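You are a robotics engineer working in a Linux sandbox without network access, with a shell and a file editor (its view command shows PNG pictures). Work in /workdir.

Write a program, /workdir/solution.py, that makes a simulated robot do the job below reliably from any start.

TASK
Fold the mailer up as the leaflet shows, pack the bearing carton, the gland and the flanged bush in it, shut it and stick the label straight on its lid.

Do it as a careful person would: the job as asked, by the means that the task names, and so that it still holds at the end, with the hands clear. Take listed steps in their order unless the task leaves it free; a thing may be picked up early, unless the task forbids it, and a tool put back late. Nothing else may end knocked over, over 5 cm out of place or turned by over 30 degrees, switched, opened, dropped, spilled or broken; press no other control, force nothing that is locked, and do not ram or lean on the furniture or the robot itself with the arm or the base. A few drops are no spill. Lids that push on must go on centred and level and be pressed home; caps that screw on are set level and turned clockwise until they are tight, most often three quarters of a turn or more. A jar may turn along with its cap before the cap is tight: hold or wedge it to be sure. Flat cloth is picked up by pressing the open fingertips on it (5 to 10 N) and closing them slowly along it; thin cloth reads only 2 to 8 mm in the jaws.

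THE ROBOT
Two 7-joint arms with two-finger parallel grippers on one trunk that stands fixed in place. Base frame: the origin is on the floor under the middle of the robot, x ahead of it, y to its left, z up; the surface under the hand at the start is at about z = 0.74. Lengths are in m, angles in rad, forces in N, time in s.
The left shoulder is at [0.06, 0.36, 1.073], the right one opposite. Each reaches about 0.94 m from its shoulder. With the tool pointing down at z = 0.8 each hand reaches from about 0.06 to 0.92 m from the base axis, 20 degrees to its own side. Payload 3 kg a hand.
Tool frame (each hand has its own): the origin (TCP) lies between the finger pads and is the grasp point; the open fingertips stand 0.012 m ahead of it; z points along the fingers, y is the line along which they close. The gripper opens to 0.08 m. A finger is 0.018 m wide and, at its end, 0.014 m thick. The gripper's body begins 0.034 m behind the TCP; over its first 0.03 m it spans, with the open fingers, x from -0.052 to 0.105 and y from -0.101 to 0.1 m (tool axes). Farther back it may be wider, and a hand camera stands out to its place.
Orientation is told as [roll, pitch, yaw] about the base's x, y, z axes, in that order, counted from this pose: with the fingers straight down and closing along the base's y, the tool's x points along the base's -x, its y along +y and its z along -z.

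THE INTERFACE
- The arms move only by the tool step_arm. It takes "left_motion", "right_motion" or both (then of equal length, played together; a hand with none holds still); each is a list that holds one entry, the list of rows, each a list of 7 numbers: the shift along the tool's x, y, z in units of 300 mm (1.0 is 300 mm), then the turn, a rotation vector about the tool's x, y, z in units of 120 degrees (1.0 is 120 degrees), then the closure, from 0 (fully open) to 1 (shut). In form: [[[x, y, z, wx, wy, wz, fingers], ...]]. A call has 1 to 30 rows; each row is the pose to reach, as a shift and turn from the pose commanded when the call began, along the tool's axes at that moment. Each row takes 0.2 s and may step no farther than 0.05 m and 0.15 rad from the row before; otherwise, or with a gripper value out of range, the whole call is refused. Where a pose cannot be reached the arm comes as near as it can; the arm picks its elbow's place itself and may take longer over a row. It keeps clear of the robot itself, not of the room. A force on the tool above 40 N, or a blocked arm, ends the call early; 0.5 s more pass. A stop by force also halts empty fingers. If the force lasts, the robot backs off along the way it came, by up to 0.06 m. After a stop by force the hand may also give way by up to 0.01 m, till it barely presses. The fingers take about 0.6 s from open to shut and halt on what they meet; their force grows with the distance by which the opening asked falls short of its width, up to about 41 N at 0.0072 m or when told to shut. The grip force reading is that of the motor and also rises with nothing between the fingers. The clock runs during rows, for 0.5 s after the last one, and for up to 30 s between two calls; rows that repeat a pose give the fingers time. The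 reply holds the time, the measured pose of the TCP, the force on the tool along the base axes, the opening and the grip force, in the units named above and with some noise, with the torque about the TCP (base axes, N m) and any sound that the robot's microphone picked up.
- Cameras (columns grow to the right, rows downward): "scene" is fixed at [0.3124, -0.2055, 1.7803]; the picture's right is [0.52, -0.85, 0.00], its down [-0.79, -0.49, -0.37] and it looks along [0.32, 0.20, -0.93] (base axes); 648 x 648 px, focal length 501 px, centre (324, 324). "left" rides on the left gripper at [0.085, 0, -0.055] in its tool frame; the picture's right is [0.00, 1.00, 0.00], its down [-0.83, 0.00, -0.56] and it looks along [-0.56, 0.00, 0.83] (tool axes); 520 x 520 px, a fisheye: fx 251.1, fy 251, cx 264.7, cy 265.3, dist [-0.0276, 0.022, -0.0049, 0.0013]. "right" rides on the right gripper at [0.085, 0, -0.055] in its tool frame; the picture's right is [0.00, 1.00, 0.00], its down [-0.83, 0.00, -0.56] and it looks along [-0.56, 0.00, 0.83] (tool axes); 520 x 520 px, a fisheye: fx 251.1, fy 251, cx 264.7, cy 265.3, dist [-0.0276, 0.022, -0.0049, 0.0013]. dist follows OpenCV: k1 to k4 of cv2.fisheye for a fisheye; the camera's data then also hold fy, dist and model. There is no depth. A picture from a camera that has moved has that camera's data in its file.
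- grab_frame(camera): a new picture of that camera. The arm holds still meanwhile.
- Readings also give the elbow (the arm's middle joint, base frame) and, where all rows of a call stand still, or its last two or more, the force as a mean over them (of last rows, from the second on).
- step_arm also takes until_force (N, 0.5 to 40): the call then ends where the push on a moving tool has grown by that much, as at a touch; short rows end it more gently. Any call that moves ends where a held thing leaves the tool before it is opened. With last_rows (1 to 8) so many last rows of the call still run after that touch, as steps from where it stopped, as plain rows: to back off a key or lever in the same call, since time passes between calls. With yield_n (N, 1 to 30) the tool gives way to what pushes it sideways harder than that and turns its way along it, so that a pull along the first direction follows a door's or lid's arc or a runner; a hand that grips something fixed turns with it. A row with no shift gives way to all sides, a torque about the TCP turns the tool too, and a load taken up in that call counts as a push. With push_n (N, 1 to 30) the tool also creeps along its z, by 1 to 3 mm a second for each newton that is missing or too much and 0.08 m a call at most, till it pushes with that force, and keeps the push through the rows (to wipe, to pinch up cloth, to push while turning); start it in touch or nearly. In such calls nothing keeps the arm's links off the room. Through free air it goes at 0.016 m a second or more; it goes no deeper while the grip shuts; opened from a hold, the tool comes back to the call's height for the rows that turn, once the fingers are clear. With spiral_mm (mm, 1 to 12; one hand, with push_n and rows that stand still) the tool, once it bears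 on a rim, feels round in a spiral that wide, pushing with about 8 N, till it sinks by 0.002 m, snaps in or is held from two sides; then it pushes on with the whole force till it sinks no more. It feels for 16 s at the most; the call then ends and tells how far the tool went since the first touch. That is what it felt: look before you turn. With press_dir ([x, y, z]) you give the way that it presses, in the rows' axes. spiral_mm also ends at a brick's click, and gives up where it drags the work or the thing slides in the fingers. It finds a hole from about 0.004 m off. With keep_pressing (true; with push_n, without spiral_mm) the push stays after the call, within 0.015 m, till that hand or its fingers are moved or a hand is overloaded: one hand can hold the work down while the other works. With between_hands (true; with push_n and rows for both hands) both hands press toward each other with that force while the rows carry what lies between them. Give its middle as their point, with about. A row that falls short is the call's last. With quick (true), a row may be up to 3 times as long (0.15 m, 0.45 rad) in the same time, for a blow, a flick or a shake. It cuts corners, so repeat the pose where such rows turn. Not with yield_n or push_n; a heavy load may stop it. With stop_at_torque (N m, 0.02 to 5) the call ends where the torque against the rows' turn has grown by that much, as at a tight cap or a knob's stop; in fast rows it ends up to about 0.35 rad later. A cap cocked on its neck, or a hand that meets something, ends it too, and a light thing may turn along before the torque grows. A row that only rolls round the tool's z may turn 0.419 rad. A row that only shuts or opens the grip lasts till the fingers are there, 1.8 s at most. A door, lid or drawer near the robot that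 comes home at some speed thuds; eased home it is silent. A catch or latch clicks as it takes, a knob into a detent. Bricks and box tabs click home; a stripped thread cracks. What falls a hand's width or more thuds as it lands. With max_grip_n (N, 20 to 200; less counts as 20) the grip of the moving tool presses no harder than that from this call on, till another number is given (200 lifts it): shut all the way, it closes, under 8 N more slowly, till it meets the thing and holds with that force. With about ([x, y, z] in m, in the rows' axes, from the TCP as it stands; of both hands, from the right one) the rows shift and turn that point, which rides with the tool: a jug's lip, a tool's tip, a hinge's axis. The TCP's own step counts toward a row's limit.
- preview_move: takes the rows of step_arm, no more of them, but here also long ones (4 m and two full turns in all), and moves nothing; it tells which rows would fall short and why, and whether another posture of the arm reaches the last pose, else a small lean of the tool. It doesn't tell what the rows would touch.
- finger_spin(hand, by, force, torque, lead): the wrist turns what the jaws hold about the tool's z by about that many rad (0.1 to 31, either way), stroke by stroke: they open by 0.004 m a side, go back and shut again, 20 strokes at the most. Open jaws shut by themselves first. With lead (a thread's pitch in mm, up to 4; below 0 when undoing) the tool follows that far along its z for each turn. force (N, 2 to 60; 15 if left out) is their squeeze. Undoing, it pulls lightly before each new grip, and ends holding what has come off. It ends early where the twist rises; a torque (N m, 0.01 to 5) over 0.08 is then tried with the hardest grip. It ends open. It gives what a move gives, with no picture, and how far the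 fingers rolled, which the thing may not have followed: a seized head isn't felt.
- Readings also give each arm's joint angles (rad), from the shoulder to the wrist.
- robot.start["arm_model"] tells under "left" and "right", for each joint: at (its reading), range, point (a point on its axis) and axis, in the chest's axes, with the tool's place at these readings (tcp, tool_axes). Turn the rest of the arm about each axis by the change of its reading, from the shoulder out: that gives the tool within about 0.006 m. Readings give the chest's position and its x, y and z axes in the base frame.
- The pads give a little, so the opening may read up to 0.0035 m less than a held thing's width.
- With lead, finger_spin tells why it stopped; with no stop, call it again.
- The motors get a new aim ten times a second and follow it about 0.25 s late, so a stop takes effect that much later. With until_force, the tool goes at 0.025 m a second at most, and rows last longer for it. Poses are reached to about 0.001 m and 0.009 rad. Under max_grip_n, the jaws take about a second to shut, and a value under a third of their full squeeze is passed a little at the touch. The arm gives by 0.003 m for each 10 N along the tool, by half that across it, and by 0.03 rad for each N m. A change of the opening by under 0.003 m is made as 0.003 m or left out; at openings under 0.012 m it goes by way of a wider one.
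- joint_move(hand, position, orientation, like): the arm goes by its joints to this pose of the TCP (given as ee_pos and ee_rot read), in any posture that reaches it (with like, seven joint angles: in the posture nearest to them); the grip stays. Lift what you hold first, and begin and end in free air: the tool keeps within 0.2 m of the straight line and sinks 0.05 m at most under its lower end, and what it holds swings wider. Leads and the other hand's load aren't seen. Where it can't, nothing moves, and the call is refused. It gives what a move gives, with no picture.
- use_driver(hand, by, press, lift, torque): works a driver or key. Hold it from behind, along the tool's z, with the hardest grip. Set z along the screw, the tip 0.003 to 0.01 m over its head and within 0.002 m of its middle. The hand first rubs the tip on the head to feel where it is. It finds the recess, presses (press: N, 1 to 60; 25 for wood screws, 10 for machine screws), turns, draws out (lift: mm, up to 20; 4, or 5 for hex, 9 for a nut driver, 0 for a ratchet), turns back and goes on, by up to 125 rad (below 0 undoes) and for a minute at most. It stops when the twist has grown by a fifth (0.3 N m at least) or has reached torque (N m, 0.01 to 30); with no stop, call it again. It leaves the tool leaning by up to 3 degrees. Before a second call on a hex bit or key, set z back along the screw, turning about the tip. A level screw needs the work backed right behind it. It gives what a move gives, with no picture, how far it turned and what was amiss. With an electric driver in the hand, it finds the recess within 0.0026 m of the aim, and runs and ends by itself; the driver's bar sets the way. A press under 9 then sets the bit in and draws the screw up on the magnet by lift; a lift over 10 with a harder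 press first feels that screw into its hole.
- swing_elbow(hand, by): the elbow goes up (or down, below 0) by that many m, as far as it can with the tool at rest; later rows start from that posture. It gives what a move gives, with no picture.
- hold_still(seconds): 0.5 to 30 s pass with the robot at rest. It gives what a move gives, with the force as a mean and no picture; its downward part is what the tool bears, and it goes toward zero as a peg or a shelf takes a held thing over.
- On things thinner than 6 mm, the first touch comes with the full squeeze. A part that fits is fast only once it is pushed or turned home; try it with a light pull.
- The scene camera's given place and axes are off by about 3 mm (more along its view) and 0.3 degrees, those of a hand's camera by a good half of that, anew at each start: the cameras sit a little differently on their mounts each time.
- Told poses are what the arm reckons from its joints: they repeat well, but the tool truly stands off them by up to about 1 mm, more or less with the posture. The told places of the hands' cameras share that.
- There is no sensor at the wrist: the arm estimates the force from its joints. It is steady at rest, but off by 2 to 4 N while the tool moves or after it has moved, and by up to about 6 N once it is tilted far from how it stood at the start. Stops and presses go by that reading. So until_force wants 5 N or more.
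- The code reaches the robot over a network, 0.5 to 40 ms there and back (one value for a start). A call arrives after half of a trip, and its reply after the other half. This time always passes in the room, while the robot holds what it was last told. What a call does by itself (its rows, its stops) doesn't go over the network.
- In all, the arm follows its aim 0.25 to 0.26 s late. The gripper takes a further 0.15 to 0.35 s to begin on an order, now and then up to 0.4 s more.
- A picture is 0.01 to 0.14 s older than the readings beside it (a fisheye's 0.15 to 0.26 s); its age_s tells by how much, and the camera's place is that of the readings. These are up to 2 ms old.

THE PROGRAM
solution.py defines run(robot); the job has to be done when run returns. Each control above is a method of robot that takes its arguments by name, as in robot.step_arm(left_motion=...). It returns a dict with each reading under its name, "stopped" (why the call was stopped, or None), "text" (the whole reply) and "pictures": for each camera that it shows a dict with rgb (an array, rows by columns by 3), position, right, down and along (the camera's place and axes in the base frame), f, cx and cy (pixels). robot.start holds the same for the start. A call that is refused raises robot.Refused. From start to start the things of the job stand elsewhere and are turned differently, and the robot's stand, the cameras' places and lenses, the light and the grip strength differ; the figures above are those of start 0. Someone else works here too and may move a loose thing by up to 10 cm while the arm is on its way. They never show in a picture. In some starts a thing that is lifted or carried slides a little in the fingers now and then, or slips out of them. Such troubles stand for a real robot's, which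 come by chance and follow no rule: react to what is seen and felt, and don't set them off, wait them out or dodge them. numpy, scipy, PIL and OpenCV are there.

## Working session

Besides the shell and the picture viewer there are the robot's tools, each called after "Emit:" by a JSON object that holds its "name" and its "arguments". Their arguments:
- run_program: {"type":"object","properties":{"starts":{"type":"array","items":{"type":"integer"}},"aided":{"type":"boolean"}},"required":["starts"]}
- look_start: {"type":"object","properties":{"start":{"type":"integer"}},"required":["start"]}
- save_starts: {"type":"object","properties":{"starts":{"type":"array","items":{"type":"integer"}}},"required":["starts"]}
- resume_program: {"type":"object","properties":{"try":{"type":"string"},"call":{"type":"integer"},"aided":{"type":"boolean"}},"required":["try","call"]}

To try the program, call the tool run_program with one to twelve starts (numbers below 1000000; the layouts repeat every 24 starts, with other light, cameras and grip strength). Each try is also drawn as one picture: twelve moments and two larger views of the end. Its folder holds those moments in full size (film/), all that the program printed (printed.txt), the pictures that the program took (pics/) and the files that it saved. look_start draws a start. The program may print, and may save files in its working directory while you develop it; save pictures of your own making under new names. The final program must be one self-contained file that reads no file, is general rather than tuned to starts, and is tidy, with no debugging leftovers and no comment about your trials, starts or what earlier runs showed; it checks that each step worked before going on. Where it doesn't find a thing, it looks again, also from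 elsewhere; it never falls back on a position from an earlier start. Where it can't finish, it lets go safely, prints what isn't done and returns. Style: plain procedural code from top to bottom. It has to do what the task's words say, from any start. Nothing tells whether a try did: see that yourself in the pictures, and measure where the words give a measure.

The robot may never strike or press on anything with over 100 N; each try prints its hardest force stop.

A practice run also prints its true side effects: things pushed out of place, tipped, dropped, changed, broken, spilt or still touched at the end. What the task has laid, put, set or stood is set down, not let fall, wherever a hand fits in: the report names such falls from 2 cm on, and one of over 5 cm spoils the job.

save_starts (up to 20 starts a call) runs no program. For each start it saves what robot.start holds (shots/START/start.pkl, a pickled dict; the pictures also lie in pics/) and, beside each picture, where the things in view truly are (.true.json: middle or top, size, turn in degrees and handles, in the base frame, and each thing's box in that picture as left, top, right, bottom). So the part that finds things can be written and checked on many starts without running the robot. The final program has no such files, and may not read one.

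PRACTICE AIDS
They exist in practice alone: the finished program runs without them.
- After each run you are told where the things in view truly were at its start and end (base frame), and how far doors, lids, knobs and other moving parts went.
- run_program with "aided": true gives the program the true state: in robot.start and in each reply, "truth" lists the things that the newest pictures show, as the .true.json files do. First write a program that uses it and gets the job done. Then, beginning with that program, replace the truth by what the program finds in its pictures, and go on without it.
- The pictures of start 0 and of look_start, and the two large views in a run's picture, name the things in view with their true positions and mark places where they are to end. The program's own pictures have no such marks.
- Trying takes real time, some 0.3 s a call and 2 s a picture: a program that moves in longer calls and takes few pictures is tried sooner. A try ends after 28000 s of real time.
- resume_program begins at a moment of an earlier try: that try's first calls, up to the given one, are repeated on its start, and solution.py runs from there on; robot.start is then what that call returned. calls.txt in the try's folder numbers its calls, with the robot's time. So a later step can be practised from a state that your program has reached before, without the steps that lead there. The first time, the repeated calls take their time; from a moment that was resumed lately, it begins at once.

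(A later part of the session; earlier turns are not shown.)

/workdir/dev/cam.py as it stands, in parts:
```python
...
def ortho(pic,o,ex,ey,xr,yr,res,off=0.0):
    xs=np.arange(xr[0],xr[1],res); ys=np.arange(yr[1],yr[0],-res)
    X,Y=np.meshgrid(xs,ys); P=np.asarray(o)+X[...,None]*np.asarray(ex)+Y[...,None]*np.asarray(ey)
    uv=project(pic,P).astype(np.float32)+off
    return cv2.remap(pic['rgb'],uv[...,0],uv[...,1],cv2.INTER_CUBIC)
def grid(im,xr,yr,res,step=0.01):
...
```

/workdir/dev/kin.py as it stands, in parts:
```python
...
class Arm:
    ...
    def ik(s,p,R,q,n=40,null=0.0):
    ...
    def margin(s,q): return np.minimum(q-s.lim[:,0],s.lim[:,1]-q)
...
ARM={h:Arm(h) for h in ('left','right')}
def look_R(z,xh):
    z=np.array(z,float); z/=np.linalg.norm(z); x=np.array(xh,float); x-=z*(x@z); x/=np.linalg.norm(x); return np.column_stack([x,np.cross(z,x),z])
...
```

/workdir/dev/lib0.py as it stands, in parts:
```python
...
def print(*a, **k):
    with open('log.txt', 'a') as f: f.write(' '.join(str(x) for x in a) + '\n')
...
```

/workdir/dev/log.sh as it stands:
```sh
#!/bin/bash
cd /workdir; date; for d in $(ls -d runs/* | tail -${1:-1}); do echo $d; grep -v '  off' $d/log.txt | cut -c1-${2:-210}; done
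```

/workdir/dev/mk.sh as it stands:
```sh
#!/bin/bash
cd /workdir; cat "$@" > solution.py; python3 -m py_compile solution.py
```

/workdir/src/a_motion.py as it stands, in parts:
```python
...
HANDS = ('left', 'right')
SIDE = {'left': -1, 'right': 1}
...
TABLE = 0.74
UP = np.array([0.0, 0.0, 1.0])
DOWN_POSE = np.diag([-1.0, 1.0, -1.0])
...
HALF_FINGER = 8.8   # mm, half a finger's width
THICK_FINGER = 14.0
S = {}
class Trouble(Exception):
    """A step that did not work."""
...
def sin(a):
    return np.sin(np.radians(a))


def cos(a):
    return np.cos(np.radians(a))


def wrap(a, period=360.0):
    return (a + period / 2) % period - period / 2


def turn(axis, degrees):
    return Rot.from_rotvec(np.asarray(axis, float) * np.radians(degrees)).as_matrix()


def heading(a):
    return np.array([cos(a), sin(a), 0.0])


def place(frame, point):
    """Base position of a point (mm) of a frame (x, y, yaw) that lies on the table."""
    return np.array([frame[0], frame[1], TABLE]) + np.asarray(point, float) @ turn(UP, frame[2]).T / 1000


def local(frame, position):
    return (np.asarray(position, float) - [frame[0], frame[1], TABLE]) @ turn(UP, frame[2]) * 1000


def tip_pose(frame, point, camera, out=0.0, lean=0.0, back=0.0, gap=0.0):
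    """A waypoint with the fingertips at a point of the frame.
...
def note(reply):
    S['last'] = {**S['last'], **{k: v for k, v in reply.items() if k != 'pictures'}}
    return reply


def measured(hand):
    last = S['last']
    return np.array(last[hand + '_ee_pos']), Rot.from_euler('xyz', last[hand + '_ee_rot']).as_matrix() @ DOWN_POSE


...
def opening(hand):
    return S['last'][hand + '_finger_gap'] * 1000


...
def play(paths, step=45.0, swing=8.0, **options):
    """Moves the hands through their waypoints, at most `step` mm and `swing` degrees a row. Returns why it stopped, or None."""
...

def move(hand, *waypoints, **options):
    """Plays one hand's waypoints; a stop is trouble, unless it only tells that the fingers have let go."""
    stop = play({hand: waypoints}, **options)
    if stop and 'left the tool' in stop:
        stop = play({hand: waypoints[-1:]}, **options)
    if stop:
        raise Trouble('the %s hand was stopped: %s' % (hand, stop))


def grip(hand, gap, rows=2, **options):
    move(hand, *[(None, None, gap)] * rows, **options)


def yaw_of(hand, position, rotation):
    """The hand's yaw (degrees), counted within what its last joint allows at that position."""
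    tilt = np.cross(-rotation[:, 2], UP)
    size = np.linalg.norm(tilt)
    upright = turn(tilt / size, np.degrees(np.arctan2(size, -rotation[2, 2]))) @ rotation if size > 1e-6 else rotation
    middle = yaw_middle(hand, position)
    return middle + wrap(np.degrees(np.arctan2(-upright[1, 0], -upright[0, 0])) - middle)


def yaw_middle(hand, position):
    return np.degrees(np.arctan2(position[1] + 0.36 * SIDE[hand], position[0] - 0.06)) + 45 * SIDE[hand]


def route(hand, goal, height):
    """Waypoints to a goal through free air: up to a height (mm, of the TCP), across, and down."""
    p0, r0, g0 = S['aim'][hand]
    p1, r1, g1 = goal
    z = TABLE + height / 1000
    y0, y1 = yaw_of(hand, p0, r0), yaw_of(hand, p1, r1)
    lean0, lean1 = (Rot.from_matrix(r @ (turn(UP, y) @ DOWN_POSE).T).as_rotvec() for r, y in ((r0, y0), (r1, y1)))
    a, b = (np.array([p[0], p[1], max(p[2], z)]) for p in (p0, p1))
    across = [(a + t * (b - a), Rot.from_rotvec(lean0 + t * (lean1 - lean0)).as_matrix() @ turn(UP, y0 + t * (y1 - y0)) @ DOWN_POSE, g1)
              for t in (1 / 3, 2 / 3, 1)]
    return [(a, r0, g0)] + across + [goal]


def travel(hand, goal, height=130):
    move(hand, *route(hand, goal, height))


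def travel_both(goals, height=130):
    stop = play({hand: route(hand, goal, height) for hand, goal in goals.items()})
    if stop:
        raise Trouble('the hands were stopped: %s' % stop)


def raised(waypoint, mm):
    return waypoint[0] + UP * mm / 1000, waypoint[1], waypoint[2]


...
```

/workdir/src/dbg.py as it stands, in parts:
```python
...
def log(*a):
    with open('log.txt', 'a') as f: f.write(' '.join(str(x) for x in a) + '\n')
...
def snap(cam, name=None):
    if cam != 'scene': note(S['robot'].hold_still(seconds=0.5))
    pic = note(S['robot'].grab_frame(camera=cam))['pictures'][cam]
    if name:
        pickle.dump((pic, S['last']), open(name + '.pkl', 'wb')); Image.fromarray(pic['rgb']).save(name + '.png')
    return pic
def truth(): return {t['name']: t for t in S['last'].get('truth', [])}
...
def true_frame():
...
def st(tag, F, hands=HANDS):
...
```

```bash
cd /workdir; python3 -c "
import pickle,json
L=pickle.load(open('dev/layouts.pkl','rb'))
print(type(L), len(L))
e=L[4]
print(type(e))
for k in (e if isinstance(e,dict) else range(len(e))):
    if 'mailer ' not in str(k): print(k, e[k])
"; ls shots/4 shots/4/pics; python3 -c "
import json
for t in json.load(open('/workdir/shots/4/pics/000_scene.true.json'))[:3]: print(t)" 2>&1 | head
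```

```text
<class 'dict'> 24
<class 'dict'>
mailer {'name': 'mailer', 'centre': [0.451, -0.084, 0.741], 'size': [0.196, 0.118, 0.003], 'yaw': -91.0, 'tilt': 0, 'foot_top_z': [0.74, 0.743], 'box': [293, 296, 420, 403]}
bearing carton {'name': 'bearing carton', 'centre': [0.571, 0.138, 0.748], 'size': [0.05, 0.05, 0.017], 'yaw': 106.0, 'tilt': 0, 'foot_top_z': [0.74, 0.757], 'box': [256, 224, 288, 256]}
gland {'name': 'gland', 'centre': [0.397, 0.25, 0.748], 'size': [0.036, 0.042, 0.016], 'yaw': 152.0, 'tilt': 0, 'foot_top_z': [0.74, 0.756], 'box': [163, 290, 188, 312]}
flanged bush {'name': 'flanged bush', 'centre': [0.311, 0.153, 0.749], 'size': [0.038, 0.038, 0.018], 'yaw': 173.0, 'tilt': 0, 'foot_top_z': [0.74, 0.758], 'box': [193, 356, 215, 377]}
label {'name': 'label', 'centre': [0.534, -0.365, 0.815], 'size': [0.06, 0.08, 0.0], 'yaw': -95.0, 'tilt': 0, 'foot_top_z': [0.815, 0.816]}
label feeder {'name': 'label feeder', 'centre': [0.576, -0.369, 0.777], 'size': [0.12, 0.118, 0.075], 'yaw': -95.0, 'tilt': 0, 'foot_top_z': [0.74, 0.815], 'box': [501, 299, 550, 333]}
shots/4:
pics
start.pkl

shots/4/pics:
000_left.json
000_left.png
000_left.true.json
000_right.json
000_right.png
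000_right.true.json
000_scene.json
000_scene.png
000_scene.true.json
Traceback (most recent call last):
  File "<string>", line 3, in <module>
    for t in json.load(open('/workdir/shots/4/pics/000_scene.true.json'))[:3]: print(t)
             ~~~~~~~~~~~~~~~~~~~~~~~~~~~~~~~~~~~~~~~~~~~~~~~~~~~~~~~~~~~~^^^^
KeyError: slice(None, 3, None)
```

```bash
cd /workdir; python3 -c "
import pickle,json
L=pickle.load(open('dev/layouts.pkl','rb'))
names=set()
for i in L: names|={k for k in L[i] if not k.startswith('mailer')}
print(names)
for i in range(24):
    e=L[i]; f=lambda n: '(%.2f %.2f %4.0f)'%(*e[n]['centre'][:2],e[n]['yaw']) if n in e else '-'
    print(i,f('mailer'),'F',f('label feeder'),'P',f('bearing carton'),f('gland'),f('flanged bush'))
t=json.load(open('/workdir/shots/4/pics/000_scene.true.json')); print(type(t), list(t)[:5])
"; python3 - <<'E'
import sys,pickle,numpy as np,cv2
sys.path.insert(0,'/workdir/dev')
from cam import *
from PIL import Image
ims=[]
for i in range(24):
    s=pickle.load(open('/workdir/shots/%d/start.pkl'%i,'rb')); p=s['pictures']['scene']
    im=ortho(p,[0,0,0.74],[0,-1,0],[1,0,0],(-0.75,0.75),(0.0,1.1),0.005).copy()
    cv2.putText(im,str(i),(3,15),0,0.5,(255,255,0),1)
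    ims.append(im)
M=np.vstack([np.hstack(ims[k*4:k*4+4]) for k in range(6)])
Image.fromarray(M).save('/workdir/dev/m.png')
E
```

```text
{'label', 'leaflet', 'gland', 'flanged bush', 'bearing carton', 'label feeder'}
0 (0.54 -0.01 -115) F (0.70 -0.39  -54) P (0.71 0.17    6) (0.43 0.28  -87) (0.62 0.32  151)
1 (0.58 -0.24   -8) F (0.47 -0.44 -119) P (0.45 0.17  -34) (0.65 0.28  131) (0.40 0.07  149)
2 (0.53 0.07 -106) F - P (0.70 0.28  161) (0.41 0.23   16) (0.55 0.33  136)
3 (0.42 -0.03  -78) F - P (0.37 0.29  179) (0.67 0.18   23) (0.46 0.27  -13)
4 (0.45 -0.08  -91) F (0.58 -0.37  -95) P (0.57 0.14  106) (0.40 0.25  152) (0.31 0.15  173)
5 (0.60 -0.04   98) F - P (0.72 0.40   92) (0.62 0.24 -158) (0.48 0.27   -9)
6 (0.61 -0.04  -23) F (0.70 -0.31  -58) P (0.51 0.45 -117) (0.64 0.34 -142) (0.50 0.26  -94)
7 (0.48 0.03 -155) F - P (0.52 0.27    4) (0.58 0.35 -145) (0.41 0.20   53)
8 (0.37 -0.06  -84) F - P (0.39 0.26 -103) (0.36 0.35 -136) (0.48 0.23 -106)
9 (0.34 -0.05  -76) F - P (0.29 0.30  -15) (0.60 0.37 -167) (0.48 0.29  106)
10 (0.60 0.05   69) F - P (0.68 0.40  123) (0.50 0.50  115) (0.56 0.43   17)
11 (0.63 0.08 -158) F (0.79 -0.35 -115) P (0.64 0.39  103) (0.74 0.46   -9) (0.47 0.23  -69)
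12 (0.60 -0.09  118) F - P (0.50 0.23 -119) (0.77 0.19    0) (0.59 0.24  178)
13 (0.66 -0.03  103) F (0.62 -0.42 -125) P (0.68 0.23  -10) (0.36 0.15 -108) (0.53 0.20   92)
14 (0.39 -0.04 -118) F (0.65 -0.42 -122) P (0.55 0.18  -77) (0.31 0.12  106) (0.35 0.29  -26)
15 (0.62 -0.16 -120) F - P (0.63 0.27 -152) (0.49 0.07  -59) (0.49 0.25 -118)
16 (0.58 0.02 -166) F - P (0.53 0.24  -71) (0.58 0.34   93) (0.63 0.19  -24)
17 (0.56 0.04   65) F (0.59 -0.34 -100) P (0.64 0.35  -13) (0.54 0.32  132) (0.42 0.41 -149)
18 (0.57 -0.10 -120) F (0.69 -0.40 -114) P (0.48 0.21 -147) (0.70 0.12 -111) (0.72 0.31  -63)
19 (0.47 -0.13 -120) F - P (0.58 0.12 -116) (0.63 0.20  -59) (0.65 0.31  -64)
20 (0.43 0.04  -83) F (0.61 -0.34 -104) P (0.61 0.30  -71) (0.43 0.33  111) (0.53 0.24   59)
21 (0.51 -0.08  135) F (0.63 -0.44  -93) P (0.69 0.26   66) (0.55 0.24   74) (0.43 0.22   25)
22 (0.64 0.02  151) F - P (0.75 0.39 -136) (0.58 0.36  -62) (0.79 0.30  170)
23 (0.43 -0.17  -68) F (0.54 -0.52  -87) P (0.47 0.12  156) (0.36 0.16  -62) (0.30 0.23  -11)
<class 'dict'> ['time_s', 'things']
```

View /workdir/dev/m.png

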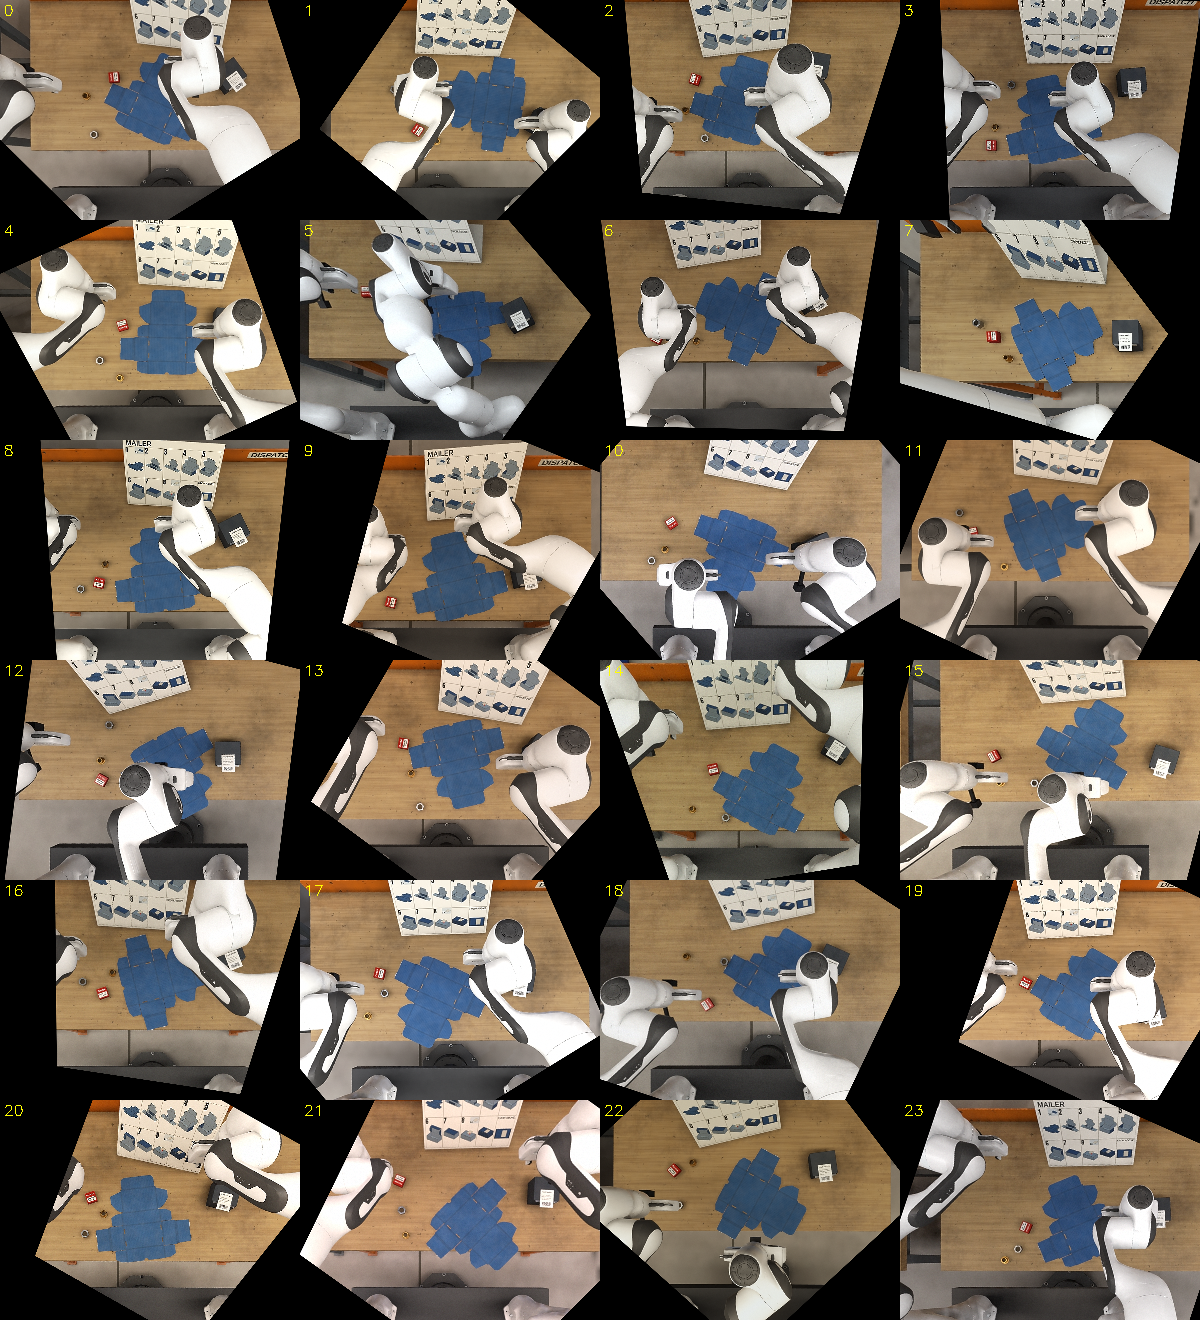

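```bash
cd /workdir; python3 - <<'E'
import sys,pickle,numpy as np,cv2,json
sys.path.insert(0,'/workdir/dev')
from cam import *
from PIL import Image
L=pickle.load(open('dev/layouts.pkl','rb'))
for i in L:
    if 'leaflet' in L[i]: print(i,L[i]['leaflet'])
import glob
for f in sorted(glob.glob('runs/0[34]*/pics/*_right.png'))[:0]: print(f)
s=pickle.load(open('shots/1/start.pkl','rb'))
m=L[1]['mailer']; print(m)
for c in s['pictures']: print(c, np.round(s['pictures'][c]['position'],3))
y=np.radians(m['yaw']); ex=[np.cos(y),np.sin(y),0]; ey=[-np.sin(y),np.cos(y),0]
im=ortho(s['pictures']['scene'],[*m['centre'][:2],0.743],ex,ey,(-0.26,0.26),(-0.15,0.32),0.0005)
Image.fromarray(grid(im,(-0.26,0.26),(-0.15,0.32),0.0005)).save('dev/a.png')
E
```

```text
14 {'name': 'leaflet', 'centre': [0.864, 0.021, 0.873], 'size': [0.42, 0.193, 0.265], 'yaw': -85.0, 'tilt': 0, 'foot_top_z': [0.74, 1.005], 'box': [218, 14, 481, 201]}
20 {'name': 'leaflet', 'centre': [0.875, -0.052, 0.873], 'size': [0.42, 0.193, 0.265], 'yaw': -103.0, 'tilt': 0, 'foot_top_z': [0.74, 1.005], 'box': [48, 0, 360, 230]}
{'name': 'mailer', 'centre': [0.579, -0.236, 0.741], 'size': [0.196, 0.118, 0.003], 'yaw': -8.0, 'tilt': 0, 'foot_top_z': [0.74, 0.743], 'box': [343, 161, 467, 291]}
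scene [0.247 0.21  2.128]
right [ 0.342 -0.292  1.078]
left [0.453 0.165 1.127]
```

View /workdir/dev/a.png

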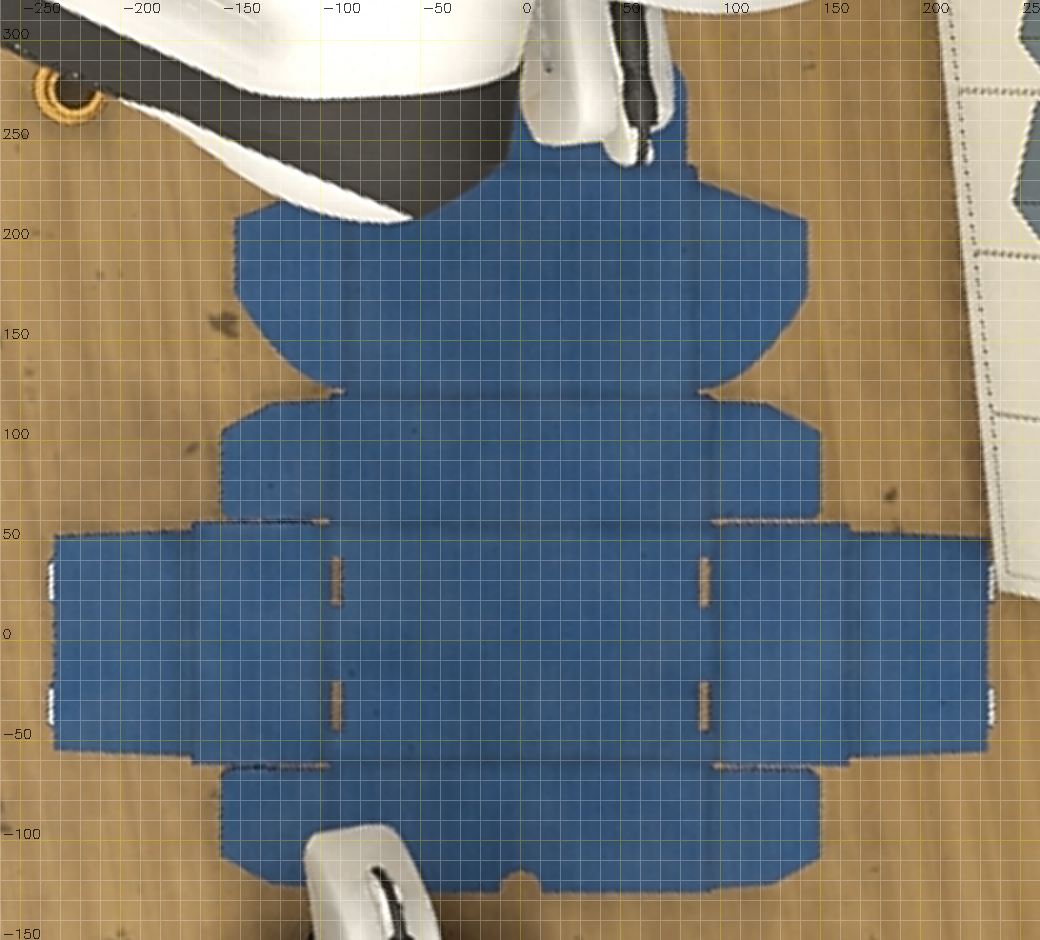

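```bash
cd /workdir; python3 - <<'E'
import pickle
L=pickle.load(open('dev/layouts.pkl','rb'))
print({tuple(L[i]['mailer']['size']) for i in L}, {n:{tuple(L[i][n]['size']) for i in L if n in L[i]} for n in ('bearing carton','gland','flanged bush','label','label feeder')})
E
cat > src/b_carry.py <<'E'


# ---------------------------------------------------------------- the flat blank and its surroundings

HALF_OUTLINE = [(0, -123.5), (95, -123.5), (126, -120), (150, -105), (150, -58.5), (163, -58.5), (236, -51.5), (236, 51.5), (163, 58.5),
                (150, 58.5), (150, 105), (126, 120), (112, 138), (143, 175), (143, 211), (87, 232), (82, 280), (65, 296.5), (0, 296.5)]
TURN_POINT = np.array([0.0, 55.0, 0.0])     # middle of the smallest circle round the blank
CORNER = np.array([150.2, 58.5, 0.0])       # the inside corners between the ears and the side walls
TRUNK_EDGE = 0.17
PART_RADIUS = {'bearing carton': 36, 'gland': 21, 'flanged bush': 19}
PART_WIDTH = {'bearing carton': 50, 'gland': 36, 'flanged bush': 38}


def dense(polygon, spacing):
    corners = np.asarray(polygon, float)
    return np.vstack([np.linspace(a, b, max(1, int(np.ceil(np.linalg.norm(b - a) / spacing))), endpoint=False)
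                      for a, b in zip(corners, np.roll(corners, -1, axis=0))])


def blank_outline():
    rim = dense(HALF_OUTLINE + [(-x, y) for x, y in HALF_OUTLINE[-2:0:-1]], 25)
    return np.column_stack([rim, np.zeros(len(rim))])


def distance_to_block(block, positions):
    """Distance (mm, below 0 inside) from positions to a block on the table: a frame and its two half sizes."""
    beyond = np.abs(local(block[:3], positions)[..., :2]) - block[3:]
    return np.linalg.norm(np.maximum(beyond, 0), axis=-1) + np.minimum(beyond.max(axis=-1), 0)


def free_room(scene, positions):
    return min(distance_to_block(scene[name], positions).min() for name in ('feeder', 'leaflet'))


def work_frame(scene):
    """Where the blank is folded: front wall toward the robot, clear of the leaflet, with room for a hand beside the feeder."""
    outline = blank_outline()
    hand_room = np.array([(x, y, 0) for x in (260, 310, 350) for y in range(-140, 141, 35)])
    spots = [(x, y, -90.0) for x in np.arange(0.34, 0.72, 0.01) for y in np.arange(0.0, 0.24, 0.01)]

    def cost(spot):
        tight = max(0, 20 - free_room(scene, place(spot, np.vstack([outline, hand_room]))))
        overhang = max(0, scene['edge'] + 0.135 - spot[0]) * 1000
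        return 20 * tight + 5 * overhang + 1000 * abs(spot[0] - 0.52) + 700 * spot[1]
    return min(spots, key=cost)


def frames_between(a, b):
    """Frames from a (left out) to b, in short steps, turning about the blank's middle."""
    p, q = place(a, TURN_POINT), place(b, TURN_POINT)
    count = int(max(1, np.ceil(np.linalg.norm(q - p) / 0.015), np.ceil(abs(b[2] - a[2]) / 4)))
    return [about_middle(p + t * (q - p), a[2] + t * (b[2] - a[2])) for t in np.arange(1, count + 1) / count]


def about_middle(middle, yaw):
    return (*(middle[:2] - (turn(UP, yaw) @ TURN_POINT)[:2] / 1000), yaw)


def plan_slide(scene, start, goal):
    """The blank's way to the goal: slide, turn and slide, by the turning place that keeps best clear."""
    outline = blank_outline()
    goal = (goal[0], goal[1], start[2] + wrap(goal[2] - start[2]))
    middle = place(goal, TURN_POINT)

    def room(frame):
        rim = place(frame, outline)
        return min(free_room(scene, rim), 1000 * (rim[:, 0].min() - TRUNK_EDGE), 1000 * (place(frame, TURN_POINT)[0] - scene['edge']) - 60)
    ways = []
    for dx in (0, -0.02, 0.02, -0.04, -0.07, -0.1):
        for dy in (0, -0.03, -0.06):
            for share in (0, 0.3):
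                spot = middle + [dx, dy, 0]
                stops = [start, about_middle(spot, start[2] + share * (goal[2] - start[2])), about_middle(spot, goal[2]), goal]
                way = [frame for a, b in zip(stops, stops[1:]) for frame in frames_between(a, b)]
                wanted = np.minimum(18, room(start) + 3 * np.arange(len(way)))
                ways.append((np.maximum(0, wanted - [room(frame) for frame in way]).sum() + 0.1 * len(way), way))
    return min(ways, key=lambda entry: entry[0])[1]


def corner_pose(frame, corner, camera, play_mm, z):
    """The shut fingertips in an inside corner of the blank."""
    half = (HALF_FINGER, THICK_FINGER) if camera % 180 == 0 else (THICK_FINGER, HALF_FINGER)
    point = (CORNER + [half[0] + play_mm, half[1] + play_mm, 0]) * [*corner, 0] + UP * z
    return tip_pose(frame, point, camera)


def corner_reach(scene, hand, way, corner, camera):
    """For how many frames of the way a hand can stay in that corner."""
    body = np.array([(x, y, 0) for x in (-0.025, 0.025) for y in (-0.101, 0, 0.101)] + [(0.108, 0, 0), (-0.055, 0, 0)])
    first = None
    for count, frame in enumerate(way):
        position, rotation, _ = corner_pose(frame, corner, camera, 4, 0)
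        first = yaw_of(hand, position, rotation) - frame[2] if first is None else first
        twist = first + frame[2] - yaw_middle(hand, position)
        across = (position - place(frame, (0, 0, 0)))[1] * -SIDE[hand]
        reach = np.hypot(position[0] - 0.06, position[1] + 0.36 * SIDE[hand])
        if abs(twist) > 145 or across < 0.02 or not 0.25 < reach < 0.86 or free_room(scene, position + body @ rotation.T) < 8:
            return count
    return len(way)


def slide_stroke(scene, way):
    """Takes the blank along as much of the way as one hold in two opposite corners allows."""
    holds = []
    for corner in ((1, 1), (1, -1), (-1, 1), (-1, -1)):
        hold = {}
        for hand in HANDS:
            own = tuple(SIDE[hand] * c for c in corner)
            count, _, camera = max((corner_reach(scene, hand, way, own, camera), -abs(wrap(way[0][2] + camera - 180)), camera)
                                   for camera in (0, 90, 180, 270))
            hold[hand] = (count, own, camera)
        holds.append((min(entry[0] for entry in hold.values()), hold))
    count, hold = max(holds, key=lambda entry: entry[0])
    if count < 2:
        raise Trouble('no room for the hands to slide the mailer')

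    def poses(hand, frames, play_mm, z):
        return [corner_pose(frame, *hold[hand][1:], play_mm, z) for frame in frames]
    travel_both({hand: poses(hand, way[:1], 9, 12)[0] for hand in HANDS})
    move_both({hand: poses(hand, way[:1], 9, 4) + poses(hand, way[:1], 9, 0.3) for hand in HANDS}, step=3)
    if all(measured(hand)[0][2] - S['aim'][hand][0][2] < 0.002 for hand in HANDS):
        move_both({hand: poses(hand, way[:1], 1, 0.3) for hand in HANDS}, step=3); st('caged', way[0])
        move_both({hand: poses(hand, way[1:count], 1, 0.3) for hand in HANDS}, step=16, swing=4.5); st('slid %d/%d' % (count, len(way)), way[count - 1])
        move_both({hand: poses(hand, way[count - 1:count], 6, 0.3) for hand in HANDS}, step=3)
    move_both({hand: [raised(S['aim'][hand], 90)] for hand in HANDS})


# ---------------------------------------------------------------- the parts

def part_pose(position, z, camera, gap):
    return tip_pose((position[0], position[1], 0), (0, 0, z), camera, gap=gap)


def pick_part(name, part, others):
    """Takes a part from the table with the left hand. Returns the heading of the hand's camera."""
    def crowding(camera):
        fingers = [part[:2] + heading(camera + side)[:2] * 0.048 for side in (90, -90)]
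        near = min([1000 * np.linalg.norm(finger - other[:2]) - PART_RADIUS[key] for finger in fingers for key, other in others.items()] + [30])
        return abs(wrap(camera - 180)) / 20 - near
    period = {'bearing carton': 90, 'gland': 60, 'flanged bush': 30}[name]
    camera = min((part[2] + turns for turns in range(0, 360, period)), key=crowding)
    travel('left', part_pose(part, 30, camera, 80))
    move('left', part_pose(part, 6, camera, 80), step=8)
    grip('left', 0, 3, max_grip_n=20)
    if not 15 < opening('left') < PART_WIDTH[name] + 8:
        raise Trouble('the %s is not in the fingers' % name)
    return camera


def parking_spot(scene, way, name, parts):
    """None if the part is out of the blank's way, else the nearest free spot that is."""
    swept = np.vstack([place(frame, blank_outline()) for frame in way] + [place(way[-1], [(-270, y, 0) for y in (-30, 0, 30)])])[:, :2]

    def clear(spot, margin):
        return 1000 * np.linalg.norm(swept - spot, axis=1).min() > PART_RADIUS[name] + margin and spot[1] > way[-1][1] + 0.2
    here = parts[name][:2]
    if clear(here, 25):
        return None
    spots = [np.array([x, y]) for x in np.arange(scene['edge'] + 0.06, 0.8, 0.02) for y in np.arange(0.2, scene['end'] - 0.05, 0.02)]
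    spots = [spot for spot in spots if clear(spot, 40) and distance_to_block(scene['leaflet'], np.array([*spot, TABLE])) > 130
             and all(np.linalg.norm(spot - other[:2]) > 0.1 for key, other in parts.items() if key != name)]
    if not spots:
        raise Trouble('no free spot for the %s' % name)
    return min(spots, key=lambda spot: np.linalg.norm(spot - here))


def park_part(name, parts, spot):
    camera = pick_part(name, parts[name], {key: other for key, other in parts.items() if key != name})
    travel('left', part_pose(spot, 12, camera, 0), 45)
    move('left', part_pose(spot, 6.3, camera, 0), step=3)
    let_go('left', PART_WIDTH[name] + 24)
    move('left', raised(S['aim']['left'], 60))
E
python3 - <<'E'
s=open('/workdir/src/a_motion.py').read()
s=s.replace('''def move(hand, *waypoints, **options):
    """Plays one hand's waypoints; a stop is trouble, unless it only tells that the fingers have let go."""
    stop = play({hand: waypoints}, **options)
    if stop and 'left the tool' in stop:
        stop = play({hand: waypoints[-1:]}, **options)
    if stop:
        raise Trouble('the %s hand was stopped: %s' % (hand, stop))
''','''def move_both(paths, **options):
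    """Plays waypoints; a stop is trouble, unless it only tells that the fingers have come off something."""
    stop = play(paths, **options)
    if stop and 'left the tool' in stop:
        stop = play({hand: waypoints[-1:] for hand, waypoints in paths.items()}, **options)
    if stop:
        raise Trouble('a move was stopped: %s' % stop)


def move(hand, *waypoints, **options):
    move_both({hand: waypoints}, **options)
''')
s=s.replace('''    stop = play({hand: route(hand, goal, height) for hand, goal in goals.items()})
    if stop:
        raise Trouble('the hands were stopped: %s' % stop)
''','''    move_both({hand: route(hand, goal, height) for hand, goal in goals.items()})
''')
s=s.replace('''def yaw_of(''','''def let_go(hand, gap):
    grip(hand, gap, 4)


def yaw_of(''')
open('/workdir/src/a_motion.py','w').write(s)
E
cat > src/t1.py <<'E'
def tpart(n):
    t=truth()[n]; return np.array([*t['centre'][:2],t['yaw']])
def main():
    travel_both({'left':tip_pose((0.4,0.45,0),(0,0,250),180),'right':tip_pose((0.4,-0.45,0),(0,0,250),180)},250)
    snap('scene','s0'); F=true_frame(); log([ (k,v['centre'],v['yaw']) for k,v in truth().items() if not k.startswith('mailer')])
    scene={'feeder':np.array([0.576,-0.369,-95,60,59]),'leaflet':np.array([0.872,-0.08,-90,210,96]),'edge':0.25,'end':0.7}
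    parts={n:tpart(n) for n in PART_RADIUS}
    goal=work_frame(scene); way=[F]+plan_slide(scene,F,goal); log(goal,len(way))
    for n in parts:
        spot=parking_spot(scene,way,n,parts); log(n,spot)
        if spot is not None:
            park_part(n,parts,spot); parts[n]=np.array([*spot,0]); log('parked',S['last']['time'])
    slide_stroke(scene,way)
    snap('scene','s1'); st('end',goal); log([ (k,v['centre'],v['yaw']) for k,v in truth().items() if not k.startswith('mailer')])
E
dev/mk.sh src/a_motion.py src/b_carry.py src/dbg.py src/t1.py
```

```text
{(0.196, 0.118, 0.003)} {'bearing carton': {(0.05, 0.05, 0.017)}, 'gland': {(0.036, 0.042, 0.016)}, 'flanged bush': {(0.038, 0.038, 0.018)}, 'label': {(0.06, 0.08, 0.0)}, 'label feeder': {(0.12, 0.118, 0.075)}}
```

Emit:
{"name": "run_program", "arguments": {"starts": [4], "aided": true}}

```text
start 4: the program ran to its end; ended at 28 s after 18 calls; force stops 0; side effects: none; picture: runs/047_start4/film.png
truly, at the start (base frame, m): mailer middle [0.451, -0.084, 0.741], turned -91.0 degrees; bearing carton middle [0.571, 0.138, 0.748], turned 106.0 degrees; mailer inside top [0.455, -0.084, 0.743], turned -91.0 degrees; gland middle [0.397, 0.25, 0.748], turned 152.0 degrees; flanged bush middle [0.311, 0.153, 0.749], turned 173.0 degrees; label middle [0.534, -0.365, 0.815], turned -95.0 degrees; mailer right inner wall middle [0.447, -0.286, 0.741], turned to 0.0 degrees (shut 90.0, open 0.0); mailer right wall top middle [0.447, -0.25, 0.741], turned to 0.0 degrees (shut 90.0, open 0.0); label feeder middle [0.576, -0.369, 0.777], turned -95.0 degrees; mailer right outer wall middle [0.448, -0.215, 0.741], turned to -0.0 degrees (shut 90.0, open 0.0); mailer right back ear middle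 [0.539, -0.207, 0.741], turned to 0.0 degrees (shut 90.0, open 0.0); mailer left lid wing middle [0.636, 0.023, 0.741], turned to 0.0 degrees (shut 90.0, open 0.0); mailer left back ear middle [0.544, 0.036, 0.741], turned to 0.0 degrees (shut 90.0, open 0.0); mailer left inner wall middle [0.456, 0.118, 0.741], turned to 0.0 degrees (shut 90.0, open 0.0); mailer right front ear middle [0.358, -0.203, 0.741], turned to -0.0 degrees (shut 90.0, open 0.0); mailer left wall top middle [0.455, 0.083, 0.741], turned to 0.0 degrees (shut 90.0, open 0.0)
truly, at the end (base frame, m): mailer middle [0.451, -0.084, 0.741], turned -91.0 degrees; bearing carton middle [0.59, 0.299, 0.748], turned 107.0 degrees; mailer inside top [0.455, -0.084, 0.743], turned -91.0 degrees; gland middle [0.33, 0.28, 0.748], turned 152.0 degrees; flanged bush middle [0.311, 0.153, 0.749], turned 173.0 degrees; label middle [0.534, -0.365, 0.815], turned -95.0 degrees; mailer left inner wall middle [0.456, 0.118, 0.741], turned to 0.0 degrees (shut 90.0, open 0.0); mailer left wall top middle [0.455, 0.083, 0.741], turned to 0.0 degrees (shut 90.0, open 0.0); mailer left front ear middle [0.364, 0.04, 0.741], turned to -0.0 degrees (shut 90.0, open 0.0); mailer left outer wall middle [0.454, 0.047, 0.741], turned to -0.0 degrees (shut 90.0, open 0.0); label feeder middle [0.576, -0.369, 0.777], turned -95.0 degrees; mailer right inner wall middle [0.447, -0.286, 0.741], turned to 0.0 degrees (shut 90.0, open 0.0); mailer left back ear middle [0.544, 0.036, 0.741], turned to 0.0 degrees (shut 90.0, open 0.0); mailer right wall top middle [0.447, -0.25, 0.741], turned to 0.0 degrees (shut 90.0, open 0.0); mailer right outer wall middle [0.448, -0.215, 0.741], turned to -0.0 degrees (shut 90.0, open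 0.0); mailer right front ear middle [0.358, -0.203, 0.741], turned to -0.0 degrees (shut 90.0, open 0.0)
truly, parts that move: mailer right inner wall turns from 90 (shut) to 0 (open) degrees: 0 at the start, 0 to 0 on the way, 0 at the end; mailer right wall top turns from 90 (shut) to 0 (open) degrees: 0 at the start, 0 to 0 on the way, 0 at the end; mailer right outer wall turns from 90 (shut) to 0 (open) degrees: -0 at the start, -0 to -0 on the way, -0 at the end; mailer right back ear turns from 90 (shut) to 0 (open) degrees: 0 at the start, 0 to 0 on the way, 0 at the end; mailer left lid wing turns from 90 (shut) to 0 (open) degrees: 0 at the start, 0 to 0 on the way, 0 at the end; mailer left back ear turns from 90 (shut) to 0 (open) degrees: 0 at the start, 0 to 0 on the way, 0 at the end; mailer left inner wall turns from 90 (shut) to 0 (open) degrees: 0 at the start, 0 to 0 on the way, 0 at the end; mailer right front ear turns from 90 (shut) to 0 (open) degrees: -0 at the start, -0 to -0 on the way, -0 at the end
```

```bash
cd /workdir; dev/log.sh 1 300
```

```text
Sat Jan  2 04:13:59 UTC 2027
runs/047_start4
[('bearing carton', [0.571, 0.138, 0.748], 106.0), ('gland', [0.397, 0.25, 0.748], 152.0), ('flanged bush', [0.311, 0.153, 0.749], 173.0), ('label', [0.534, -0.365, 0.815], -95.0), ('label feeder', [0.576, -0.369, 0.777], -95.0)]
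(np.float64(0.4500000000000001), np.float64(0.07), -90.0) 13
bearing carton [0.59 0.3 ]
parked 16.2
gland [0.33 0.28]
STOP out of reach ['r as the arm can: row 2 (row 2: joint 4 at its end (1 is at the shoulder); short by 0.024 m and 0.0 rad)']
TROUBLE a move was stopped: out of reach
```

```bash
cd /workdir; python3 - <<'E'
import sys,numpy as np
sys.path.insert(0,'dev')
from kin import *
a=ARM['left']; print(a.lim.round(2))
for lean in (0,12,25):
  out=[]
  for z in (0.018,0.05,0.09,0.13,0.2,0.25,0.35,0.45):
    l=np.radians(lean); R=look_R([-np.sin(l),0,-np.cos(l)],[-1,0,0]); q=np.array([0,0.2,0,2.2,0,0.8,0]); last=None
    for r in np.arange(0.5,0.1,-0.005):
        q,e=a.ik(np.array([0.06+r,0.36,0.74+z]),R,q,40,0.05)
        if e>1e-3 or a.margin(q).min()<0.05: break
        last=r
    out.append('%.2f:%.3f(j%d)'%(z,last,np.argmin(a.margin(q))+1))
  print(lean,out)
E
grep -h "joints allow" -m1 runs/047_start4/*.txt | head -2; tail -5 runs/047_start4/calls.txt
```

```text
[[-2.86  2.86]
 [-1.73  1.73]
 [-2.86  2.86]
 [ 0.1   3.04]
 [-2.86  2.86]
 [-0.58  3.12]
 [-3.65  2.08]]
0 ['0.02:0.285(j4)', '0.05:0.305(j4)', '0.09:0.315(j4)', '0.13:0.320(j4)', '0.20:0.305(j4)', '0.25:0.285(j4)', '0.35:0.135(j4)', '0.45:0.105(j2)']
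12 ['0.02:0.255(j4)', '0.05:0.265(j4)', '0.09:0.275(j4)', '0.13:0.275(j4)', '0.20:0.255(j4)', '0.25:0.230(j4)', '0.35:0.105(j4)', '0.45:0.105(j2)']
25 ['0.02:0.205(j4)', '0.05:0.215(j4)', '0.09:0.225(j4)', '0.13:0.225(j4)', '0.20:0.205(j4)', '0.25:0.175(j4)', '0.35:0.105(j4)', '0.45:0.105(j4)']
14 24.4 s step_arm
15 25.5 s step_arm
16 27.2 s step_arm
17 28.5 s step_arm
18 28.5 s grab_frame
```

```bash
cd /workdir; python3 - <<'E'
s=open('/workdir/src/a_motion.py').read()
s=s.replace('''def yaw_middle(hand, position):
    return np.degrees(np.arctan2(position[1] + 0.36 * SIDE[hand], position[0] - 0.06)) + 45 * SIDE[hand]
''','''def from_shoulder(hand, position):
    """Level distance (m) and heading of a position from the hand's shoulder."""
    dx, dy = position[0] - 0.06, position[1] + 0.36 * SIDE[hand]
    return np.hypot(dx, dy), np.degrees(np.arctan2(dy, dx))


def yaw_middle(hand, position):
    return from_shoulder(hand, position)[1] + 45 * SIDE[hand]
''')
s=s.replace('''    across = [(a + t * (b - a), Rot.from_rotvec(lean0 + t * (lean1 - lean0)).as_matrix() @ turn(UP, y0 + t * (y1 - y0)) @ DOWN_POSE, g1)
              for t in (1 / 3, 2 / 3, 1)]
''','''    nearest = min(0.34, from_shoulder(hand, a)[0], from_shoulder(hand, b)[0])
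    across = []
    for t in (1 / 3, 2 / 3, 1):
        reach, azimuth = from_shoulder(hand, a + t * (b - a))
        across.append((a + t * (b - a) + heading(azimuth) * max(0, nearest - reach),
                       Rot.from_rotvec(lean0 + t * (lean1 - lean0)).as_matrix() @ turn(UP, y0 + t * (y1 - y0)) @ DOWN_POSE, g1))
''')
open('/workdir/src/a_motion.py','w').write(s)
s=open('/workdir/src/b_carry.py').read()
s=s.replace('''        reach = np.hypot(position[0] - 0.06, position[1] + 0.36 * SIDE[hand])
        if abs(twist) > 145 or across < 0.02 or not 0.25 < reach < 0.86 or''','''        if abs(twist) > 145 or across < 0.02 or not 0.31 < from_shoulder(hand, position)[0] < 0.86 or''')
a=s.index('def part_pose'); 
s=s[:a]+'''def part_pose(position, z, grasp, gap):
    camera, lean = grasp
    return tip_pose((position[0], position[1], 0), (0, 0, z), camera, camera + 180, lean, gap=gap)


def choose_grasp(name, parts):
    """The heading of the hand's camera, and the lean that a part near the left shoulder calls for."""
    part = parts[name]
    reach, azimuth = from_shoulder('left', part)

    def lean(camera):
        return max(0, 0.335 - reach) / 0.0036 / max(0.1, cos(camera - azimuth - 180))

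    def cost(camera):
        fingers = [part[:2] + heading(camera + side)[:2] * 0.048 for side in (90, -90)]
        near = min([1000 * np.linalg.norm(finger - other[:2]) - PART_RADIUS[key]
                    for finger in fingers for key, other in parts.items() if key != name] + [16])
        return abs(wrap(camera - azimuth - 180)) / 20 + max(0, lean(camera) - 30) - near
    camera = min((part[2] + turns for turns in range(0, 360, PART_PERIOD[name])), key=cost)
    return camera, min(38, lean(camera))


def pick_part(name, parts):
    """Takes a part from the table with the left hand. Returns the grasp."""
    grasp = choose_grasp(name, parts)
    travel('left', part_pose(parts[name], 30, grasp, 80), 90)
    move('left', part_pose(parts[name], GRASP_HEIGHT, grasp, 80), step=8)
    grip('left', 0, 3, max_grip_n=20)
    if not 15 < opening('left') < PART_WIDTH[name] + 8:
        raise Trouble('the %s is not in the fingers' % name)
    return grasp


def parking_spot(scene, way, name, parts):
    """None if the part is out of the blank's way and in easy reach, else the nearest free spot that is."""
    cage = [(x, y, 0) for x in (-180, 180) for y in (-90, 90)]
    finger = [(-270, y, 0) for y in (-30, 0, 30)]
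    swept = np.vstack([place(frame, np.vstack([blank_outline(), cage])) for frame in way] + [place(way[-1], finger)])[:, :2]

    def clear(spot, margin):
        return (spot[1] > way[-1][1] + 0.2 and from_shoulder('left', spot)[0] > 0.31 + margin / 1000
                and 1000 * np.linalg.norm(swept - spot, axis=1).min() > PART_RADIUS[name] + margin)
    here = parts[name][:2]
    if clear(here, 25):
        return None
    spots = [np.array([x, y]) for x in np.arange(scene['edge'] + 0.06, 0.8, 0.02) for y in np.arange(0.2, scene['end'] - 0.05, 0.02)]
    spots = [spot for spot in spots if clear(spot, 40) and distance_to_block(scene['leaflet'], np.array([*spot, TABLE])) > 130
             and all(np.linalg.norm(spot - other[:2]) > 0.1 for key, other in parts.items() if key != name)]
    if not spots:
        raise Trouble('no free spot for the %s' % name)
    return min(spots, key=lambda spot: np.linalg.norm(spot - here))


def park_part(name, parts, spot):
    grasp = pick_part(name, parts)
    travel('left', part_pose(spot, GRASP_HEIGHT + 6, grasp, 0), 42)
    move('left', part_pose(spot, GRASP_HEIGHT + 0.3, grasp, 0), step=3)
    let_go('left', PART_WIDTH[name] + 24)
    move('left', raised(S['aim']['left'], 45))
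'''
s=s.replace('''

def dense(''','''PART_PERIOD = {'bearing carton': 90, 'gland': 60, 'flanged bush': 30}
GRASP_HEIGHT = 7.0


def dense(''',1).replace('''38}
PART_PERIOD''','''38}
PART_PERIOD''')
open('/workdir/src/b_carry.py','w').write(s)
E
dev/mk.sh src/a_motion.py src/b_carry.py src/dbg.py src/t1.py
```

```text
(no output)
```

Emit:
{"name": "run_program", "arguments": {"starts": [4], "aided": true}}

```text
start 4: the program ran to its end; ended at 55 s after 32 calls; force stops 0; side effects: none; picture: runs/048_start4/film.png
truly, at the start (base frame, m): mailer middle [0.451, -0.084, 0.741], turned -91.0 degrees; bearing carton middle [0.571, 0.138, 0.748], turned 106.0 degrees; mailer inside top [0.455, -0.084, 0.743], turned -91.0 degrees; gland middle [0.397, 0.25, 0.748], turned 152.0 degrees; flanged bush middle [0.311, 0.153, 0.749], turned 173.0 degrees; label middle [0.534, -0.365, 0.815], turned -95.0 degrees; mailer right inner wall middle [0.447, -0.286, 0.741], turned to 0.0 degrees (shut 90.0, open 0.0); mailer right wall top middle [0.447, -0.25, 0.741], turned to 0.0 degrees (shut 90.0, open 0.0); label feeder middle [0.576, -0.369, 0.777], turned -95.0 degrees; mailer right outer wall middle [0.448, -0.215, 0.741], turned to -0.0 degrees (shut 90.0, open 0.0); mailer right back ear middle [0.539, -0.207, 0.741], turned to 0.0 degrees (shut 90.0, open 0.0); mailer left lid wing middle [0.636, 0.023, 0.741], turned to 0.0 degrees (shut 90.0, open 0.0); mailer left back ear middle [0.544, 0.036, 0.741], turned to 0.0 degrees (shut 90.0, open 0.0); mailer left inner wall middle [0.456, 0.118, 0.741], turned to 0.0 degrees (shut 90.0, open 0.0); mailer right front ear middle [0.358, -0.203, 0.741], turned to -0.0 degrees (shut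 90.0, open 0.0); mailer left wall top middle [0.455, 0.083, 0.741], turned to 0.0 degrees (shut 90.0, open 0.0)
truly, at the end (base frame, m): mailer middle [0.45, 0.069, 0.742], turned -90.0 degrees; bearing carton middle [0.61, 0.299, 0.748], turned 106.0 degrees; mailer inside top [0.454, 0.069, 0.743], turned -90.0 degrees; gland middle [0.409, 0.42, 0.748], turned 152.0 degrees; flanged bush middle [0.529, 0.38, 0.749], turned 173.0 degrees; label middle [0.534, -0.365, 0.815], turned -95.0 degrees; mailer right front ear middle [0.36, -0.053, 0.742], turned to 0.1 degrees (shut 90.0, open 0.0); mailer left back ear middle [0.539, 0.191, 0.742], turned to 0.2 degrees (shut 90.0, open 0.0); mailer left wall top middle [0.448, 0.236, 0.742], turned to 0.0 degrees (shut 90.0, open 0.0); mailer right wall top middle [0.451, -0.098, 0.742], turned to 0.0 degrees (shut 90.0, open 0.0); mailer left inner wall middle [0.448, 0.271, 0.742], turned to 0.0 degrees (shut 90.0, open 0.0); mailer right inner wall middle [0.451, -0.133, 0.742], turned to 0.0 degrees (shut 90.0, open 0.0); mailer right outer wall middle [0.451, -0.062, 0.742], turned to -0.0 degrees (shut 90.0, open 0.0); mailer left outer wall middle [0.449, 0.2, 0.742], turned to -0.0 degrees (shut 90.0, open 0.0); mailer left lid wing middle [0.631, 0.182, 0.742], turned to 0.0 degrees (shut 90.0, open 0.0); mailer front wall middle [0.358, 0.068, 0.742], turned to -0.0 degrees (shut 90.0, open 0.0)
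truly, parts that move: mailer right inner wall turns from 90 (shut) to 0 (open) degrees: 0 at the start, 0 to 0 on the way, 0 at the end; mailer right wall top turns from 90 (shut) to 0 (open) degrees: 0 at the start, 0 to 0 on the way, 0 at the end; mailer right outer wall turns from 90 (shut) to 0 (open) degrees: -0 at the start, -0 to -0 on the way, -0 at the end; mailer right back ear turns from 90 (shut) to 0 (open) degrees: 0 at the start, 0 to 0 on the way, 0 at the end; mailer left lid wing turns from 90 (shut) to 0 (open) degrees: 0 at the start, 0 to 0 on the way, 0 at the end; mailer left back ear turns from 90 (shut) to 0 (open) degrees: 0 at the start, 0 to 0.2 on the way, 0.2 at the end; mailer left inner wall turns from 90 (shut) to 0 (open) degrees: 0 at the start, 0 to 0 on the way, 0 at the end; mailer right front ear turns from 90 (shut) to 0 (open) degrees: -0 at the start, -0 to 0.1 on the way, 0.1 at the end
```

```bash
cd /workdir; dev/log.sh 1 300
```

```text
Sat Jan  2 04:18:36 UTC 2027
runs/048_start4
[('bearing carton', [0.571, 0.138, 0.748], 106.0), ('gland', [0.397, 0.25, 0.748], 152.0), ('flanged bush', [0.311, 0.153, 0.749], 173.0), ('label', [0.534, -0.365, 0.815], -95.0), ('label feeder', [0.576, -0.369, 0.777], -95.0)]
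(np.float64(0.4500000000000001), np.float64(0.07), -90.0) 13
bearing carton [0.61 0.3 ]
parked 17.5
gland [0.41 0.42]
parked 29.5
flanged bush [0.53 0.38]
parked 44.0
caged t50 L(-166.2 68.4 12.5) F(-4 2 0) g0.0 R(165.9 -68.2 12.0) F(5 -0 1) g0.0 M(-0.9 -0.3 0.4) 
slid 13/13 t53 L(-165.5 67.9 12.7) F(0 -1 1) g0.0 R(165.1 -68.5 12.3) F(1 4 -1) g0.0 M(1.1 -0.4 0.5) 
end t55 L(-170.4 72.7 102.1) F(1 0 -1) g0.0 R(170.9 -73.8 102.2) F(2 2 -1) g0.0 M(1.0 -0.4 0.5) 
[('bearing carton', [0.61, 0.299, 0.748], 106.0), ('gland', [0.409, 0.42, 0.748], 152.0), ('flanged bush', [0.529, 0.38, 0.749], 173.0), ('label', [0.534, -0.365, 0.815], -95.0)]
```

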